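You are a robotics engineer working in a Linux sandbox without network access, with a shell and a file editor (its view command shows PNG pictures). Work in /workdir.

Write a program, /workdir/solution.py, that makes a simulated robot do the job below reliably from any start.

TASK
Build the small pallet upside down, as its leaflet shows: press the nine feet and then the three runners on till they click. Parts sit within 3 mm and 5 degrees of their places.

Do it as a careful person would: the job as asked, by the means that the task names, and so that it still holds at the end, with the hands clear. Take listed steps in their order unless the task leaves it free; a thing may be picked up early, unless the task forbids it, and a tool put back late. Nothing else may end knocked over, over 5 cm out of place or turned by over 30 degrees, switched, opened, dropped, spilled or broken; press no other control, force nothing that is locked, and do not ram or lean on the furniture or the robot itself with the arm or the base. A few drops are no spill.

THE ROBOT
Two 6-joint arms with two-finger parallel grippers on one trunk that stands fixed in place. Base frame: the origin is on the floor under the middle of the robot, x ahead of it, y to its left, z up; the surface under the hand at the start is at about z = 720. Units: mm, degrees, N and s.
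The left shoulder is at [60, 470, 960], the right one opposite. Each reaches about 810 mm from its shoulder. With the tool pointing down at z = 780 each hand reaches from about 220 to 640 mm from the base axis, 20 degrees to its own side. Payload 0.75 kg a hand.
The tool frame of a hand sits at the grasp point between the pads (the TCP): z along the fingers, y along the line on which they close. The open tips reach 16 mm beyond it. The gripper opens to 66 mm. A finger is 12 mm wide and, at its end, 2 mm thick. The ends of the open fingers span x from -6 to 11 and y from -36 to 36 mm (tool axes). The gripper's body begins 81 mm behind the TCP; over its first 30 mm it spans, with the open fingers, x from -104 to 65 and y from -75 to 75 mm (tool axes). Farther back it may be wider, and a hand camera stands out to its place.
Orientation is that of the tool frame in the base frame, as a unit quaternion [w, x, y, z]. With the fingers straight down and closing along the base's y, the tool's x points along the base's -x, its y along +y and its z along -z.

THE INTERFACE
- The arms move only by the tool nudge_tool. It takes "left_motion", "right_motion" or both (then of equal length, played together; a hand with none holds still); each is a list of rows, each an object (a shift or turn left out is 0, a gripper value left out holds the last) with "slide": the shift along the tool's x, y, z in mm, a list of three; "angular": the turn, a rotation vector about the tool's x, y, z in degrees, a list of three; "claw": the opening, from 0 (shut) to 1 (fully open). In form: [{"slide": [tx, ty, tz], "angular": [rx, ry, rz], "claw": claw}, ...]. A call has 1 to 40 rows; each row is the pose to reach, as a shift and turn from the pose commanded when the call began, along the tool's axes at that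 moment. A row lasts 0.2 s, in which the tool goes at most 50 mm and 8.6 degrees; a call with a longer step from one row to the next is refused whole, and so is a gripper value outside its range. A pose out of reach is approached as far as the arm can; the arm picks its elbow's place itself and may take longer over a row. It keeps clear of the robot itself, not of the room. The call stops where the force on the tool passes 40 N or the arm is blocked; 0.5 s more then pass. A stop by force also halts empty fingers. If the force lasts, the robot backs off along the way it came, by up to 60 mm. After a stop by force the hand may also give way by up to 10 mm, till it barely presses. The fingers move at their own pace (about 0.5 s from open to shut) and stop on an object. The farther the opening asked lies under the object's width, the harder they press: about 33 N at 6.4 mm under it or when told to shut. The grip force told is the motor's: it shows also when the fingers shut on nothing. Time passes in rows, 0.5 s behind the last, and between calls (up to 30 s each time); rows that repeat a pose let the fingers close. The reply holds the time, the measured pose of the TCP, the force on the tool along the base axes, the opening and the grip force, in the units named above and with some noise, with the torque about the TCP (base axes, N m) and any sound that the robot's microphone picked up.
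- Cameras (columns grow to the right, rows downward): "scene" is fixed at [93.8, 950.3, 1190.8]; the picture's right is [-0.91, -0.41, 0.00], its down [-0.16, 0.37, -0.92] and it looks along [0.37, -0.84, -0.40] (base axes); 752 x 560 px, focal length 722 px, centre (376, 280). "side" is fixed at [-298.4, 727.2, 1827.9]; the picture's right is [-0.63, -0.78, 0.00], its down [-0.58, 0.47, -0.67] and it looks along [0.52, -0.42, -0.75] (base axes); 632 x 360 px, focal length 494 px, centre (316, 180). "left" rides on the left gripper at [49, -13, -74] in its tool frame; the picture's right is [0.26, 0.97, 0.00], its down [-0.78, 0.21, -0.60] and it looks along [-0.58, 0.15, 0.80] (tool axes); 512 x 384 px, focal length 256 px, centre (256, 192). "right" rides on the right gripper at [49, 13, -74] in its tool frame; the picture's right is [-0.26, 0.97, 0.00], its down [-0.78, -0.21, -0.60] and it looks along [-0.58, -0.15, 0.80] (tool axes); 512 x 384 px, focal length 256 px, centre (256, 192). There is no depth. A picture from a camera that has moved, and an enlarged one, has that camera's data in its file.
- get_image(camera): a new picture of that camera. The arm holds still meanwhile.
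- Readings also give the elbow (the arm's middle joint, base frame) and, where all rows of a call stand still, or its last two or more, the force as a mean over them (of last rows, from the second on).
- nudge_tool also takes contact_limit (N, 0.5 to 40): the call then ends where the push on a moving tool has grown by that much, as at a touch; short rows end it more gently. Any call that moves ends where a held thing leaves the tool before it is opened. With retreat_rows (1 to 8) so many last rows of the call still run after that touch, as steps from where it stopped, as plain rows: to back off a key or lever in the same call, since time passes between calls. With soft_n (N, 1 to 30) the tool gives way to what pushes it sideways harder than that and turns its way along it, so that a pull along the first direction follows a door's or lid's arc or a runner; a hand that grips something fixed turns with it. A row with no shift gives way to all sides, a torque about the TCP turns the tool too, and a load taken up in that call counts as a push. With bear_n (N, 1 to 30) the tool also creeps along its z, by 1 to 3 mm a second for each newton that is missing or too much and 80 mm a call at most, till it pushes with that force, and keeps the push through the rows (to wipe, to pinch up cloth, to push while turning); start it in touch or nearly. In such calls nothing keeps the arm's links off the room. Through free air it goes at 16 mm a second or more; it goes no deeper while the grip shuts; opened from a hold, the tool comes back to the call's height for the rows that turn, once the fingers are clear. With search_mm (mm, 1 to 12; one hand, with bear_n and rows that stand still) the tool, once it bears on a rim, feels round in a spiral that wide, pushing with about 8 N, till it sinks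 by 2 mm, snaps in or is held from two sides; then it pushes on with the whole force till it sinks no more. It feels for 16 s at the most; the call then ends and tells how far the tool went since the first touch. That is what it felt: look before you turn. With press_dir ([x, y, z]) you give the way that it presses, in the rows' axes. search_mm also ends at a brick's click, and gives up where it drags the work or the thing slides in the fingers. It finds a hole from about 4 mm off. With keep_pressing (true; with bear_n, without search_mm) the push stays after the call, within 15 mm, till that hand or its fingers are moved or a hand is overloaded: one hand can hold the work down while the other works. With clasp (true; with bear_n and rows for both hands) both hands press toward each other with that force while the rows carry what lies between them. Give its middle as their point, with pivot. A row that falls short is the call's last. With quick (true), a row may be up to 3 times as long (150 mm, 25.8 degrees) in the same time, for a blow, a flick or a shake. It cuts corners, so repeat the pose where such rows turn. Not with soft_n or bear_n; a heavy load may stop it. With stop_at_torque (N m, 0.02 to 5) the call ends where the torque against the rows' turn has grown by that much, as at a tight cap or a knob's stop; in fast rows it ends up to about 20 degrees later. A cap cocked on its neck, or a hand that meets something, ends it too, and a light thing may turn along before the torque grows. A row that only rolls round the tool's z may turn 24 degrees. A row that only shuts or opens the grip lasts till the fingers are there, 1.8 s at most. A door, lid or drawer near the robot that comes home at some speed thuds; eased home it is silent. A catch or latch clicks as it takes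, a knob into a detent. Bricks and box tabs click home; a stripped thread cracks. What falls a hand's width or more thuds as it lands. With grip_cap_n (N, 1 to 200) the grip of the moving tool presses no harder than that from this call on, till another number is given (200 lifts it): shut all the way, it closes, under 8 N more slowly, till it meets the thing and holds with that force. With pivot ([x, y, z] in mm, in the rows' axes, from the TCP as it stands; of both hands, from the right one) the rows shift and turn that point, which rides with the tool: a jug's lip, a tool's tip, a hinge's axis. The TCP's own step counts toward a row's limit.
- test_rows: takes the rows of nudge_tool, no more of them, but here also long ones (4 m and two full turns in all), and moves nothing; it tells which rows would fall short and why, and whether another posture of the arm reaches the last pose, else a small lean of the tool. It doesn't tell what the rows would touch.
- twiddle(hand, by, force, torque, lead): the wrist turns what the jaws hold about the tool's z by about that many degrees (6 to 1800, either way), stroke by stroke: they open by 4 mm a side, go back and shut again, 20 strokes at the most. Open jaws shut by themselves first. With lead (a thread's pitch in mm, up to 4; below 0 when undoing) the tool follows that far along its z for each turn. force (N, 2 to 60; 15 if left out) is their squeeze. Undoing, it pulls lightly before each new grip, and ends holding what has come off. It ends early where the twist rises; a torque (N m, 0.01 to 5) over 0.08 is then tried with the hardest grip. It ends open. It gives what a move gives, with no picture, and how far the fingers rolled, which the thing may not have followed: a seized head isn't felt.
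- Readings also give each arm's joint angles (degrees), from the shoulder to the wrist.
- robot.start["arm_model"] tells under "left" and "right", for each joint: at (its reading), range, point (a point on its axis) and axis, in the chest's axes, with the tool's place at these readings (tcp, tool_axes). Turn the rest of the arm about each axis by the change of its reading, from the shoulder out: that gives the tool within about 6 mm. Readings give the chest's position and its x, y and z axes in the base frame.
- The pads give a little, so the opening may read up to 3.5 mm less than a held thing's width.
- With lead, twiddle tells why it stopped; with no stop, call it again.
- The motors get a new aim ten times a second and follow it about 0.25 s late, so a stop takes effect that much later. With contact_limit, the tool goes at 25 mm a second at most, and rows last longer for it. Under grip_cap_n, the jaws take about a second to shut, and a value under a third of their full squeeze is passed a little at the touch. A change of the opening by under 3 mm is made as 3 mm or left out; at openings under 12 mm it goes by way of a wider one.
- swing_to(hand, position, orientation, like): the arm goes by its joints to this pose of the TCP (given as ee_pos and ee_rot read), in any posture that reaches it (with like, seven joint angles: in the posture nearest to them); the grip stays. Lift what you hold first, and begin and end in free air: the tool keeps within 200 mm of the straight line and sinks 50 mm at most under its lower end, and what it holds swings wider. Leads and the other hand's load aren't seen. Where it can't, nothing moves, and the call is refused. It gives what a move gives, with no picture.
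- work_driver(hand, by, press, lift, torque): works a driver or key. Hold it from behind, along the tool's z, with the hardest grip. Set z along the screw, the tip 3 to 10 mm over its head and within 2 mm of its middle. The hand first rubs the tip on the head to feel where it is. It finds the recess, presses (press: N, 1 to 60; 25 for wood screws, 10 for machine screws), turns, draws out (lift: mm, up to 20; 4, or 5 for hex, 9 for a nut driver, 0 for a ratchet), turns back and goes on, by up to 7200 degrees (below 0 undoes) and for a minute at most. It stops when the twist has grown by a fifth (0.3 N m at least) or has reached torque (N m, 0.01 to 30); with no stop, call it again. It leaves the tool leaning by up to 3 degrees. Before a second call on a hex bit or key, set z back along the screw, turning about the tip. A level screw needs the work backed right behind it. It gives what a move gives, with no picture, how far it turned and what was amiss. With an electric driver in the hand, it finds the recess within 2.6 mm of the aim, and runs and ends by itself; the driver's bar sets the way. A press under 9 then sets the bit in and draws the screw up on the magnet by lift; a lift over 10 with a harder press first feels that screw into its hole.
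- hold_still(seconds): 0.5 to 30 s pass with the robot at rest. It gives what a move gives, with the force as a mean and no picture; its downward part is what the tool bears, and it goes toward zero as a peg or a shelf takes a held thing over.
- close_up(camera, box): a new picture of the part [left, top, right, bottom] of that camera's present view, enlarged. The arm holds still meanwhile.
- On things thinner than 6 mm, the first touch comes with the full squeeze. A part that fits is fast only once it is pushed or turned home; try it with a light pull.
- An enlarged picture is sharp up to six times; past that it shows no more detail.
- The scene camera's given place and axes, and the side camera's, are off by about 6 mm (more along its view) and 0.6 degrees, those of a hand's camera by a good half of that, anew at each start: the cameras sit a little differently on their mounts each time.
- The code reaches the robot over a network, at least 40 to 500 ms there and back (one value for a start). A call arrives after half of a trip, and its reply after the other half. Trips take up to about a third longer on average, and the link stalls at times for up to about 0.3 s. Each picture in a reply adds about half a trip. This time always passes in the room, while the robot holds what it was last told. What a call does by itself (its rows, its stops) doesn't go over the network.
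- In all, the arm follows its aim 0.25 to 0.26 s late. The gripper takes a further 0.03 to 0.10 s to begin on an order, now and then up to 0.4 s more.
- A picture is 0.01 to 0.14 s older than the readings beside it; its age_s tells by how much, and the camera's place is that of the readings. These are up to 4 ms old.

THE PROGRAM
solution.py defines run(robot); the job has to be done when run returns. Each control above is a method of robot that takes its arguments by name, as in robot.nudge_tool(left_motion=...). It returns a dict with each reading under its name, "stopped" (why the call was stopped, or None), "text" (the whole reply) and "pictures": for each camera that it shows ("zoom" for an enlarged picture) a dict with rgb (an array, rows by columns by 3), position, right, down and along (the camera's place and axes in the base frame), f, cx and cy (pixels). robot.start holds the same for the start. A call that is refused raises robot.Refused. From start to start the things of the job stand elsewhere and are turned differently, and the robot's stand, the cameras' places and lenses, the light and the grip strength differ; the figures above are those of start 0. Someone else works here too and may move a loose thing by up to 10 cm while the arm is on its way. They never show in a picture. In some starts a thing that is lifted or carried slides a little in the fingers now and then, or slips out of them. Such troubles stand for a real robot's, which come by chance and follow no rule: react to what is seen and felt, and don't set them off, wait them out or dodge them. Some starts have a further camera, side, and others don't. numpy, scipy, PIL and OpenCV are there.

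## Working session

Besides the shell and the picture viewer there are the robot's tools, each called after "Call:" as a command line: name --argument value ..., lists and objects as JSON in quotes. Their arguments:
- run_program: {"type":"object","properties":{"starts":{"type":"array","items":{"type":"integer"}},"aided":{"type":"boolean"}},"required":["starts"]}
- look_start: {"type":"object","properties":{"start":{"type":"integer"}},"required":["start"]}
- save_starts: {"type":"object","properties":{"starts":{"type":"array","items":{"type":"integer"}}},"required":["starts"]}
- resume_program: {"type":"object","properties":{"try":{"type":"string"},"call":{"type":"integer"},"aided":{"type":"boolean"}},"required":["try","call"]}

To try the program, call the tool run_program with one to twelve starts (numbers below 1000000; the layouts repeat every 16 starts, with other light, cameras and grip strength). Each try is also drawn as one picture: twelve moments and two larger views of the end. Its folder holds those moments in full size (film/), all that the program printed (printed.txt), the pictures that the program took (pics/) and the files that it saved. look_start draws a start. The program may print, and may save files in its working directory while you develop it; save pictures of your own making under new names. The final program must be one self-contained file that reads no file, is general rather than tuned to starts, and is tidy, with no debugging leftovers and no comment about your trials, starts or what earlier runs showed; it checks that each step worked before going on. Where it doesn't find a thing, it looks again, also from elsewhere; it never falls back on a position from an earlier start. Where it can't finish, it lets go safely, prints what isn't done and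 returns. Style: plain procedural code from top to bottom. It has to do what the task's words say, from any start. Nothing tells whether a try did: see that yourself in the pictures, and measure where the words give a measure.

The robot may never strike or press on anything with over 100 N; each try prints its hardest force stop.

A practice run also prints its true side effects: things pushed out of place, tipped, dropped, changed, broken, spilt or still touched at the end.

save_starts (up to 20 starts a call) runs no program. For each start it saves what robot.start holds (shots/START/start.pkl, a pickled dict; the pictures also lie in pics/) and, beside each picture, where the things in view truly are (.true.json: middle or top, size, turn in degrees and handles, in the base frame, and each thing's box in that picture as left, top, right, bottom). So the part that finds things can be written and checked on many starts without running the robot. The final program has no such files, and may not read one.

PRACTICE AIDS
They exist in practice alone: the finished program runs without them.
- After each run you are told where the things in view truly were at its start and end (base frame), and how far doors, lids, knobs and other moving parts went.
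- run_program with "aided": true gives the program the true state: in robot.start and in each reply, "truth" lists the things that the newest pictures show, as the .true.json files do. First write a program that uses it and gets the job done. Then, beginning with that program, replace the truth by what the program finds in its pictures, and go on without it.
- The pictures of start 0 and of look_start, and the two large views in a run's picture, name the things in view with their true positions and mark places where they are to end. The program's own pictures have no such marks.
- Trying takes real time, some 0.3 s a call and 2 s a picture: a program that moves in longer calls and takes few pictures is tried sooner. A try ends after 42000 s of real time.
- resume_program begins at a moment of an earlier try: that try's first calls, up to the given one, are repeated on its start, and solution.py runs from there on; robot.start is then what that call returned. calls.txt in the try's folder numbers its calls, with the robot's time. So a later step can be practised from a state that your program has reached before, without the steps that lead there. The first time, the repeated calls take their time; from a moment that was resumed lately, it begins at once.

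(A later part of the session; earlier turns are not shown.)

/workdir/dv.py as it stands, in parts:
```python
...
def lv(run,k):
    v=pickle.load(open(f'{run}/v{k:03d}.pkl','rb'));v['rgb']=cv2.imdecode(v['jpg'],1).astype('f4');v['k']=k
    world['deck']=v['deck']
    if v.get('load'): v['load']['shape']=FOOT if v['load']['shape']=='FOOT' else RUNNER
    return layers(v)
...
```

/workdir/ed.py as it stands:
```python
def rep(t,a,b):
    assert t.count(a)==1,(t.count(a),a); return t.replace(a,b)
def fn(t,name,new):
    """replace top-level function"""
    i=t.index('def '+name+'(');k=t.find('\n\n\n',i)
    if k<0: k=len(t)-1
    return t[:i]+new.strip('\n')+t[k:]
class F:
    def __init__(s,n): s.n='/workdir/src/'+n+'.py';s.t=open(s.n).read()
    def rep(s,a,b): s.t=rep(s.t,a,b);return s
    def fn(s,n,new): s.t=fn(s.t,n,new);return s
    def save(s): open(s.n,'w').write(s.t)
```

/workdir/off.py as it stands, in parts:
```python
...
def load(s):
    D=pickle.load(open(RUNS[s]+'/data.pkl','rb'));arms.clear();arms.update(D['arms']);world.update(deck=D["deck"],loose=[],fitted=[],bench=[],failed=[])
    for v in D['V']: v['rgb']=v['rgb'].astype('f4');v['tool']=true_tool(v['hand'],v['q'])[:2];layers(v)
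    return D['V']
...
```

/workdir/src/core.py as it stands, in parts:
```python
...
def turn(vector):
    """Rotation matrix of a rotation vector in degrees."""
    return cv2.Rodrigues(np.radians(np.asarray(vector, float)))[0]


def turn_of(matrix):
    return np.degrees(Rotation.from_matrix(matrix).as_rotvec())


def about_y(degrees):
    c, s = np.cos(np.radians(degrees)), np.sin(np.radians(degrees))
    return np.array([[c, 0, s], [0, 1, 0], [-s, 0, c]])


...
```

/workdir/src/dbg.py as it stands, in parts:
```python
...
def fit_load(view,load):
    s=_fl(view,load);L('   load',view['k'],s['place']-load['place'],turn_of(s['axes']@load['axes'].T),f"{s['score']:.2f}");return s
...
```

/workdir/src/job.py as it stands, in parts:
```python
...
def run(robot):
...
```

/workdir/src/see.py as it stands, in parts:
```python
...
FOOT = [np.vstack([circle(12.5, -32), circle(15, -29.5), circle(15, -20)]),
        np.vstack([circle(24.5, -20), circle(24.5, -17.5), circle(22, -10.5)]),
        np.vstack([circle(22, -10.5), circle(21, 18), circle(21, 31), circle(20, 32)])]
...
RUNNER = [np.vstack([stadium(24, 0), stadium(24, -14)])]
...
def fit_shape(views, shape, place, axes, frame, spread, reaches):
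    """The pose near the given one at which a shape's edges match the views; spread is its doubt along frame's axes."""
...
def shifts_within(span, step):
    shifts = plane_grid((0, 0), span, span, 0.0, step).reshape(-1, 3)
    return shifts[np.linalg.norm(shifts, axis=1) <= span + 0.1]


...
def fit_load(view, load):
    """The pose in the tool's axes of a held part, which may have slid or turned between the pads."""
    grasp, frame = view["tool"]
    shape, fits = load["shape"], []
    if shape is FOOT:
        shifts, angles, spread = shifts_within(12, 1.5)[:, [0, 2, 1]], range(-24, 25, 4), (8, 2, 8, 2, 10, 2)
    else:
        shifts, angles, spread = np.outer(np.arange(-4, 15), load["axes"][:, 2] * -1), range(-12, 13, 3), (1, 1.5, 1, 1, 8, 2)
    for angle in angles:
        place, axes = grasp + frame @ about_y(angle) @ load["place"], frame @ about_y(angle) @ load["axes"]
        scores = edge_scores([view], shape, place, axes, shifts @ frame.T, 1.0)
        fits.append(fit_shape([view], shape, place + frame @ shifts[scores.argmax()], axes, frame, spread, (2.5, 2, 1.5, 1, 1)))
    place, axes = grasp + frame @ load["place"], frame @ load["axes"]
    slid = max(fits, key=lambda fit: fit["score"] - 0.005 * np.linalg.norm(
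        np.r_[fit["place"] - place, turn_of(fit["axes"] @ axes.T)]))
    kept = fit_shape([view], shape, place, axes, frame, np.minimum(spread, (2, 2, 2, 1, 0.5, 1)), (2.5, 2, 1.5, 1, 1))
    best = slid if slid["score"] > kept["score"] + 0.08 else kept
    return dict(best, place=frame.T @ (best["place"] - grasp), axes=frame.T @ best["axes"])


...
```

```bash
cd /workdir && grep -v "deck True\|refit\|load \|settle 1" runs/024_start107/log.txt | cut -c1-170 | head -50
```

```text
[ 0.   0.1 -0.5  3.4 -0.8 -1.1  2.5 -1.2 -5.2 -0.2  0.2  0.1  0.  -0.  -1.6 -0.1 -0.1 -0.2]
[ -0.4   0.2   0.3  -2.8   0.9   1.3   4.5   2.9 -10.5  -0.1  -0.   -0.1  -8.    0.9   0.4  -0.5  -0.4  -0.2]
survey views 0 2 expected 3 ['[ 508. -385.  750.] t0 0.94', '[ 498. -307.  750.] t0 0.92', '[ 517. -463.  750.] t0 0.92']
t=753.0 call~5 SEAT 9 right [ 498.4 -306.6  750.3] -> [-34.5  72.  768. ] seat=False cost 115 tilt 20 cpu 0.8
   inspect 2 [-0.  -0.2  0.3] 0.90 TRUE-est [ 0.9  0.8 -0.6] tilt 0 yaw 6.8 deckerr [0. 0. 0.]
   took 47.2 [-22.    0.    5.1]
SCENARIO drop tray [ 0.4 15.  30. ] 41.236629040209706
!!! MISHAP scenario drop call~ 18 view 3 t 777.1
survey views 4 6 expected 3 ['[ 508. -385.  750.] t0 0.93', '[ 517. -463.  750.] t0 0.92', '[ 501. -285.  750.] t0 0.90']
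t=784.2 call~22 SEAT 9 right [ 501.4 -285.   750.2] -> [-34.5  72.  768. ] seat=False cost 116 tilt 20 cpu 0.8
   inspect 6 [ 0.6  0.2 -0.1] 0.90 TRUE-est [-1.2  1.7  3.9] tilt 12 yaw 3.8 deckerr [0. 0. 0.]
   took 46.4 [-23.1   0.    5.4]
   travel miss 13 bias 0.7 right
   lined TRUE-est [-0.   1.6  5.1] tilt 11 yaw 9.8 deckerr [-0.5 -0.2 -0.1]
   let go at [ 1.9  0.9 -0.1] TRUE-est [1.5 6.4 1. ] tilt 1 yaw 8.8 deckerr [-0.5 -0.2 -0.1]
t=817.4 call~40 SEAT 9 left [432.1  41.9 768. ] -> [  0. 168. 812.] seat=True cost 34 tilt 12 cpu 0.1
   inspect 10 [1.6 5.9 0.1] 0.91 TRUE-est [-0.2  0.5  0.9] tilt 1 yaw 8.8 deckerr [-0.5 -0.2 -0.1]
   settle 3 [-1.3  0.7 -1.9  0.3  0.4 -0.2] q [ 52.  53.  65. -16.  59.  68.] reach 543
   took 47.2 [-2.3  0.  -4.1]
SCENARIO drop deck [-2.8  5.2 39.3] 0
!!! MISHAP scenario drop call~ 56 view 11 t 847.7
survey views 12 18 expected 3 ['[ 508. -385.  750.] t0 0.95', '[ 518. -463.  750.] t0 0.94', '[438.  57. 764.] t0 0.93']
t=869.1 call~69 SEAT 9 left [438.3  57.1 763.8] -> [  0. 168. 812.] seat=True cost 41 tilt 12 cpu 0.8
   inspect 18 [-6.4 -6.7  4.7] 0.91 TRUE-est [0.7 1.  0.5] tilt 1 yaw 9.8 deckerr [-0.3 -0.  -0. ]
   took 47.2 [ 0.4  0.  -2.8]
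SCENARIO drop deck [ 1.8 -7.6 51.4] 0
!!! MISHAP scenario drop call~ 83 view 19 t 896.9
survey views 20 26 expected 3 ['[ 508. -385.  750.] t0 0.94', '[ 517. -463.  750.] t0 0.92', '[432.  49. 767.] t0 0.85']
t=918.3 call~96 SEAT 9 left [432.   49.4 766.9] -> [  0. 168. 812.] seat=True cost 30 tilt 12 cpu 0.1
   inspect 26 [ 0.3 -2.   0.2] 0.90 TRUE-est [ 0.3 -0.1  1.9] tilt 1 yaw 13.8 deckerr [-0.4 -0.4 -0.1]
   took 47.2 [ 0.5  0.  -1.8]
   lined TRUE-est [0.3 0.8 1.4] tilt 1 yaw -0.2 deckerr [ 0.5 -0.1  0. ]
   press 11 h -0.4 before [ 0.7 -0.2  2.3] after [ 0.4  0.3 -0.4  0.1 -0.   0. ] [-5.3, 4.1, 8.6]
      >> 115 ['heard: snap']
   press 17 h -1.5 before [ 0.4  0.3 -0.4] after [ 0.3 -0.2 -1.5  0.1  0.2 -0.1] [-8.1, 8.1, 2.1]
   let go at [ 0.2 -0.1 -1.7] TRUE-est [ 0.3 -0.   0. ] tilt 0 yaw -0.2 deckerr [ 0.5 -0.1  0. ]
t=960.2 call~119 SEAT 10 right [ 508.5 -384.7  749.8] -> [  0.   0. 812.] seat=True cost 23 tilt 16 cpu 0.0
   inspect 31 [0.4 0.2 0.3] 0.90 TRUE-est [-0.2  0.3 -0.1] tilt 0 yaw 6.8 deckerr [ 0.5 -0.1  0. ]
   took 47.2 [ 1.1  0.  -3. ]
   settle 3 [-0.1 -0.3 -2.9 -0.1  0.2 -0.2] q [ 51.  54.  49. -10.  67.  53.] reach 574
   lined TRUE-est [-0.   0.1  0.8] tilt 1 yaw -0.2 deckerr [-0.1 -0.2 -0.2]
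      >> 139 ['heard: snap']
   press 11 h -1.0 before [1.2 1.4 8. ] after [ 0.  -0.2 -1.  -0.1  0.1 -0.1] [-1.8, -1.3, 3.2]
   let go at [ 0.1 -0.1 -0.8] TRUE-est [-0.1 -0.2  0. ] tilt 0 yaw -0.2 deckerr [-0.1 -0.2 -0.2]
t=1001.8 call~143 SEAT 11 right [ 517.3 -463.2  750.4] -> [   0. -168.  812.] seat=True cost 14 tilt 12 cpu 0.0
   inspect 36 [1.  0.9 0.4] 0.90 TRUE-est [-1.2  0.8 -0.8] tilt 0 yaw 6.8 deckerr [-0.1 -0.2 -0.2]
   took 47.2 [ 1.5 -0.  -2.4]
   lined TRUE-est [0.1 0.8 0.2] tilt 1 yaw -0.2 deckerr [ 0.3  0.4 -0.2]
   press 11 h 0.6 before [-0.2 -0.2  3.7] after [ 0.2 -0.4  0.6  0.1 -0.1 -0. ] [-4.3, -2.1, 8.3]
      >> 161 ['heard: snap']
```

```bash
cd /workdir && cat > t24.py <<'E'
from dv import *
def go(run,k):
    v=lv('runs/'+run,k);ld=v['load'];g,fr=v['tool'];k0=fit_load(v,ld);out=[]
    for roll in (-24,-12,12,24):
        a=ld['axes']@turn([roll,0,0]);p=ld['place']+7*(a[:,2]-ld['axes'][:,2])
        best=[]
        for dz in (-4,0,4):
          f=fit_shape([v],RUNNER,g+fr@(p+dz*ld['axes'][:,2]),fr@a,fr@ld['axes'],(1,1.5,4,5,3,2),(2.5,2,1.5,1,1));best.append((f['score'],dz,f))
        f=max(best)[2];A=ld['axes'].T@fr.T@f['axes']
        out.append(f"{roll}:{turn_of(A).round(0)} {(ld['axes'].T@(fr.T@(f['place']-g)-ld['place'])).round(0)} {f['score']:.2f}")
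    print(run[4:],k,f"{k0['score']:.2f}",*out,sep=' | ')
for k in (8,28,33,38): go('024_start107',k)
go('021_start124',159);go('021_start124',177)
go('020_start108',152)
E
python t24.py
```

```text
start107 | 8 | 0.65 | -24:[-22.   0.   0.] [-0.  3. -3.] 0.66 | -12:[-14.  -0.  -0.] [ 0.  1. -2.] 0.65 | 12:[12. -0.  0.] [ 0. -2.  3.] 0.78 | 24:[14.  0.  0.] [-0. -3.  3.] 0.77
start107 | 28 | 0.83 | -24:[-21.   1.   0.] [0. 4. 5.] 0.72 | -12:[-8.  1.  0.] [-0.  1.  2.] 0.77 | 12:[12.  1. -0.] [ 0. -2. -2.] 0.73 | 24:[21.  1. -0.] [-0. -3. -1.] 0.70
start107 | 33 | 0.77 | -24:[-21.  -0.   0.] [-0.  2. -2.] 0.66 | -12:[-12.  -0.   0.] [ 0.  1. -2.] 0.70 | 12:[ 4. -0.  0.] [-0. -1.  0.] 0.77 | 24:[21. -0.  0.] [-0. -4.  5.] 0.65
start107 | 38 | 0.83 | -24:[-23.  -0.   0.] [-0.  3. -2.] 0.71 | -12:[-12.  -0.   0.] [ 0.  1. -3.] 0.75 | 12:[ 5. -0.  0.] [-0. -1.  1.] 0.83 | 24:[22. -1.  0.] [ 0. -4.  5.] 0.70
start124 | 159 | 0.60 | -24:[-22.   1.  -1.] [-0.  3.  6.] 0.62 | -12:[-12.  -1.  -3.] [0. 1. 3.] 0.67 | 12:[12. -1. -2.] [ 0. -2. -4.] 0.60 | 24:[20.  1. -1.] [-0. -5. -1.] 0.57
start124 | 177 | 0.53 | -24:[-22.  -0.  -1.] [ 0.  4. -1.] 0.22 | -12:[-12.  -1.  -1.] [ 0.  2. -1.] 0.21 | 12:[12. -1. -1.] [ 0. -1. -6.] 0.22 | 24:[24. -1. -1.] [ 0. -3. -6.] 0.22
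start108 | 152 | 0.81 | -24:[-21.  -1.   0.] [-0.  3. -1.] 0.68 | -12:[-12.  -1.   0.] [ 0.  2. -2.] 0.74 | 12:[ 5. -0.  0.] [-0. -1.  1.] 0.77 | 24:[21. -1.  0.] [ 0. -4.  5.] 0.69
```

```bash
cd /workdir && python - <<'E'
from ed import *
F('see').rep('''        shifts, angles, spread = shifts_within(12, 1.5)[:, [0, 2, 1]], range(-24, 25, 4), (8, 2, 8, 2, 10, 2)
    else:
        shifts, angles, spread = np.outer(np.arange(-4, 15), load["axes"][:, 2] * -1), range(-12, 13, 3), (1, 1.5, 1, 1, 8, 2)
    for angle in angles:
        place, axes = grasp + frame @ about_y(angle) @ load["place"], frame @ about_y(angle) @ load["axes"]
''','''        shifts, spread = shifts_within(12, 1.5)[:, [0, 2, 1]], (8, 2, 8, 2, 10, 2)
        swings = [about_y(angle) for angle in range(-24, 25, 4)]
    else:
        shifts, spread = np.outer(np.arange(-14, 7), load["axes"][:, 2]), (1, 1.5, 1, 1, 8, 2)
        swings = [about_y(angle) for angle in range(-12, 13, 3)]
        swings += [turn(side * angle * load["axes"][:, 0]) for angle in (8, 13, 18, 23) for side in (-1, 1)]
    for swing in swings:
        place, axes = grasp + frame @ swing @ load["place"], frame @ swing @ load["axes"]
''').save()
E
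cat > t24.py <<'E'
from dv import *
import re
def go(run,k):
    v=lv(run,k);ld=v['load']
    if ld['shape'] is FOOT: return
    f=fit_load(v,ld);return np.r_[turn_of(ld['axes'].T@f['axes']),ld['axes'].T@(f['place']-ld['place']),f['score']]
for r,k in (('024_start107',8),('024_start107',9),('021_start124',159),('021_start124',160),('021_start124',161)): print(r,k,go('runs/'+r,k))
E=[]
for run in glob.glob('runs/01[89]*')+glob.glob('runs/020*'):
    ks=[int(m[1]) for m in re.finditer(r'   load (\d+)',open(run+'/log.txt').read())][-10:]
    E+=[e for e in (go(run,k) for k in ks) if e is not None]
E=np.array(E);print(len(E),abs(E).max(0),E[:,-1].min())
E
python t24.py
```

```text
024_start107 8 [ 8.1  -0.3   0.05  0.03 -1.44  2.7   0.78]
024_start107 9 [ 8.41 -0.42  0.08  0.08 -0.79  3.11  0.82]
021_start124 159 [-22.41  -0.68  -2.58   0.2    1.56   7.24   0.77]
021_start124 160 [ 0.04  0.07 -0.08  0.01 -0.19  0.26  0.6 ]
021_start124 161 [ 0.19 -0.5  -0.13  0.06  0.43  0.97  0.65]
164 [7.93 0.79 0.65 0.49 1.3  7.02 0.84] 0.5874008927417714
```

```bash
cd /workdir && cat > t24.py <<'E'
from dv import *
import re
for run in glob.glob('runs/01[89]*')+glob.glob('runs/020*'):
    T=open(run+'/log.txt').read().split('\n')
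    for i,l in [(i,l) for i,l in enumerate(T) if l.startswith('   load')][-10:]:
        v=lv(run,int(l.split()[1]));ld=v['load']
        if ld['shape'] is FOOT: continue
        f=fit_load(v,ld);e=np.r_[turn_of(ld['axes'].T@f['axes']),ld['axes'].T@(f['place']-ld['place']),f['score']]
        if abs(e[0])>2 or abs(e[5])>2 or e[6]<.72: print(run,e,l,[x for x in T[i:i+9] if 'lined' in x][:1])
E
python t24.py
```

```text
runs/018_start4 [ 0.28 -0.37 -0.22  0.11 -0.35 -5.57  0.81]    load 110 [ 1.  -0.3  5.5] [-0.2 -0.4  0.3] 0.81 ['   lined TRUE-est [1.3 1.1 0.9] tilt 1 yaw 2.2 deckerr [ 0.   0.8 -0. ]']
runs/018_start4 [ 0.02 -0.04 -0.14  0.05 -0.04 -0.02  0.65]    load 115 [-0. -0.  0.] [ 0.  -0.   0.1] 0.65 ['   lined TRUE-est [ 0.6 -0.2  0.3] tilt 1 yaw 2.2 deckerr [0.5 0.4 0. ]']
runs/019_start30 [-0.13 -0.36 -0.39  0.16  0.71  0.36  0.59]    load 93 [-0.2  0.7 -0.3] [ 0.2 -0.4  0.4] 0.59 ['   lined TRUE-est [1.7 0.  0.5] tilt 0 yaw -1.8 deckerr [ 0.1 -0.3 -0.2]']
runs/019_start30 [ 0.29 -0.47 -0.18  0.19 -0.46 -0.69  0.7 ]    load 102 [-0.  -0.5  0.7] [-0.2 -0.5  0.2] 0.70 ['   lined TRUE-est [2.1 0.  1.2] tilt 1 yaw -1.8 deckerr [ 0.1 -0.7 -0. ]']
runs/019_start30 [-7.93  0.63  0.04  0.07  1.06 -1.09  0.74]    load 106 [0.6 0.  3.2] [ 0.1 -0.1  0.6] 0.71 ['   lined TRUE-est [1.5 0.4 0.6] tilt 1 yaw -1.8 deckerr [ 0.7 -0.3  0.1]']
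runs/019_start22 [ 0.01 -0.03 -0.1   0.04 -0.13 -0.08  0.69]    load 115 [ 0.  -0.1  0.1] [ 0.1 -0.   0.1] 0.69 ['   lined TRUE-est [-1.   1.   1.2] tilt 0 yaw -2.6 deckerr [-0.3 -0.6  0.5]']
runs/018_start0 [ 7.73  0.42 -0.6  -0.09 -1.3   1.08  0.74]    load 108 [-0.2 -0.2  0.3] [-0.2 -0.5 -0. ] 0.63 ['   lined TRUE-est [0.3 0.3 0.7] tilt 1 yaw -0.4 deckerr [-0.1 -0.8 -0.4]']
runs/018_start0 [ 0.21 -0.28  0.47  0.22 -0.12 -0.55  0.67]    load 117 [-0.1 -0.1  0.6] [-0.3 -0.3 -0.4] 0.67 ['   lined TRUE-est [-0.3  0.4  0.6] tilt 1 yaw -0.4 deckerr [-0.1 -0.9 -0.4]']
runs/018_start0 [ 0.04 -0.27 -0.4   0.15 -0.37  0.12  0.68]    load 121 [-0.2 -0.4 -0.1] [ 0.  -0.3  0.4] 0.68 ['   lined TRUE-est [ 2.7 -0.4  0.7] tilt 1 yaw -0.4 deckerr [ 0.3 -0.6 -0.2]']
runs/019_start25 [ 0.26 -0.1  -0.17  0.17 -0.27 -0.45  0.7 ]    load 86 [ 0.1 -0.3  0.5] [-0.2 -0.1  0.3] 0.70 ['   lined TRUE-est [0.4 1.  1.9] tilt 1 yaw 10.8 deckerr [ 0.6  0.2 -0.3]']
runs/019_start25 [-0.19 -0.15 -0.41  0.1  -0.34 -0.42  0.72]    load 98 [-0.  -0.3  0.4] [ 0.3 -0.2  0.4] 0.72 ['   lined TRUE-est [-0.  -0.1  1.2] tilt 1 yaw 0.8 deckerr [ 1.1 -0.3 -0.3]']
runs/019_start25 [-0.02 -0.02 -0.01  0.02 -0.04 -0.1   0.67]    load 99 [-0.  -0.   0.1] [ 0. -0.  0.] 0.67 ['   lined TRUE-est [-0.  -0.1  1.2] tilt 1 yaw 0.8 deckerr [ 1.1 -0.3 -0.3]']
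runs/019_start24 [ 0.48 -0.52 -0.22  0.31 -0.06 -7.02  0.84]    load 95 [ 1.2 -0.1  6.9] [-0.4 -0.5  0.3] 0.84 ['   lined TRUE-est [-1.7  0.2  2.1] tilt 1 yaw 0.3 deckerr [ 0.6 -0.2 -0.2]']
runs/020_start110 [ 0.09 -0.79 -0.19  0.34  0.36  0.09  0.62]    load 101 [-0.3  0.4 -0. ] [-0.  -0.8  0.2] 0.62 ['   lined TRUE-est [ 0.9 -0.8 -0.6] tilt 1 yaw -2.7 deckerr [-0.4 -0.1 -0. ]']
runs/020_start110 [ 0.11 -0.24  0.17  0.28 -0.28 -0.74  0.72]    load 102 [-0.1 -0.3  0.8] [-0.1 -0.2 -0.1] 0.72 ['   lined TRUE-est [ 0.9 -0.8 -0.6] tilt 1 yaw -2.7 deckerr [-0.4 -0.1 -0. ]']
runs/020_start110 [ 0.24 -0.45 -0.18  0.18 -0.   -0.71  0.7 ]    load 110 [-0.  -0.   0.7] [-0.2 -0.5  0.2] 0.70 ['   lined TRUE-est [ 0.4 -0.1  0.9] tilt 1 yaw -1.7 deckerr [-0.5  0.3  0.1]']
runs/020_start110 [-0.05 -0.18 -0.39  0.08 -0.46 -0.39  0.71]    load 114 [ 0.  -0.5  0.4] [ 0.1 -0.2  0.4] 0.71 ['   lined TRUE-est [0.9 0.3 1.5] tilt 1 yaw -1.7 deckerr [-0.1  0.7  0.1]']
runs/020_start108 [-0.22 -0.11 -0.15  0.03 -0.1   0.24  0.69]    load 139 [-0.2 -0.1 -0.2] [ 0.3 -0.1  0. ] 0.69 ['   lined TRUE-est [-1.   0.5  0.4] tilt 1 yaw 10.7 deckerr [-0.3  0.   0.8]']
runs/020_start104 [ 0.24 -0.43  0.05  0.11  0.08 -0.68  0.7 ]    load 109 [0.  0.1 0.7] [-0.2 -0.4 -0. ] 0.70 ['   lined TRUE-est [ 1.6 -0.6 -0.3] tilt 1 yaw 0.3 deckerr [-0.6 -0.3 -0. ]']
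runs/020_start105 [ 0.21 -0.11 -0.31  0.2  -0.36 -0.35  0.69]    load 86 [-0.  -0.4  0.4] [-0.  -0.1  0.4] 0.69 ['   lined TRUE-est [1.2 1.1 0.7] tilt 1 yaw 10.8 deckerr [ 0.5  0.1 -0.2]']
runs/020_start105 [-0.07 -0.11 -0.29  0.07 -0.55 -0.63  0.72]    load 98 [ 0.1 -0.5  0.6] [ 0.1 -0.1  0.3] 0.72 ['   lined TRUE-est [0.4 0.  1. ] tilt 1 yaw 0.8 deckerr [-0.   0.3 -0.1]']
runs/020_start105 [-0.02 -0.09  0.06  0.09  0.1  -0.16  0.72]    load 99 [-0.1  0.1  0.2] [ 0.  -0.1 -0.1] 0.72 ['   lined TRUE-est [0.4 0.  1. ] tilt 1 yaw 0.8 deckerr [-0.   0.3 -0.1]']
runs/020_start106 [ 0.26 -0.37 -0.39  0.13 -0.12 -0.65  0.69]    load 97 [ 0.3 -0.1  0.6] [ 0.  -0.4  0.5] 0.69 ['   lined TRUE-est [-0.1  0.3  0.5] tilt 1 yaw 9.6 deckerr [-0.   0.   0.5]']
runs/020_start106 [ 0.09 -0.19  0.25  0.08 -0.57 -0.26  0.59]    load 98 [ 0.1 -0.6  0.3] [-0.2 -0.2 -0.2] 0.59 ['   lined TRUE-est [-0.1  0.3  0.5] tilt 1 yaw 9.6 deckerr [-0.   0.   0.5]']
runs/020_start106 [ 0.11 -0.36 -0.09  0.08 -0.21 -0.62  0.65]    load 106 [ 0.1 -0.2  0.6] [-0.1 -0.4  0.1] 0.65 ['   lined TRUE-est [0.1 0.4 0.8] tilt 1 yaw -1.4 deckerr [-0.9 -0.2  0.3]']
runs/020_start106 [ 0.07 -0.12  0.07  0.05 -0.29 -0.42  0.69]    load 107 [ 0.1 -0.3  0.4] [-0.1 -0.1 -0. ] 0.69 ['   lined TRUE-est [0.1 0.4 0.8] tilt 1 yaw -1.4 deckerr [-0.9 -0.2  0.3]']
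runs/020_start109 [-0.09 -0.1  -0.21  0.18  0.03 -3.53  0.79]    load 81 [0.8 0.  3.4] [ 0.1 -0.1  0.2] 0.79 ['   lined TRUE-est [1.3 0.1 1.3] tilt 1 yaw 0.7 deckerr [ 0.2  0.  -0.3]']
runs/020_start103 [ 0.05 -0.2   0.11  0.09 -0.07 -0.31  0.72]    load 116 [-0.  -0.1  0.3] [-0.1 -0.2 -0.1] 0.72 ['   lined TRUE-est [-0.2 -0.4  0.8] tilt 1 yaw -1.4 deckerr [-0.7  0.1  0.7]']
```

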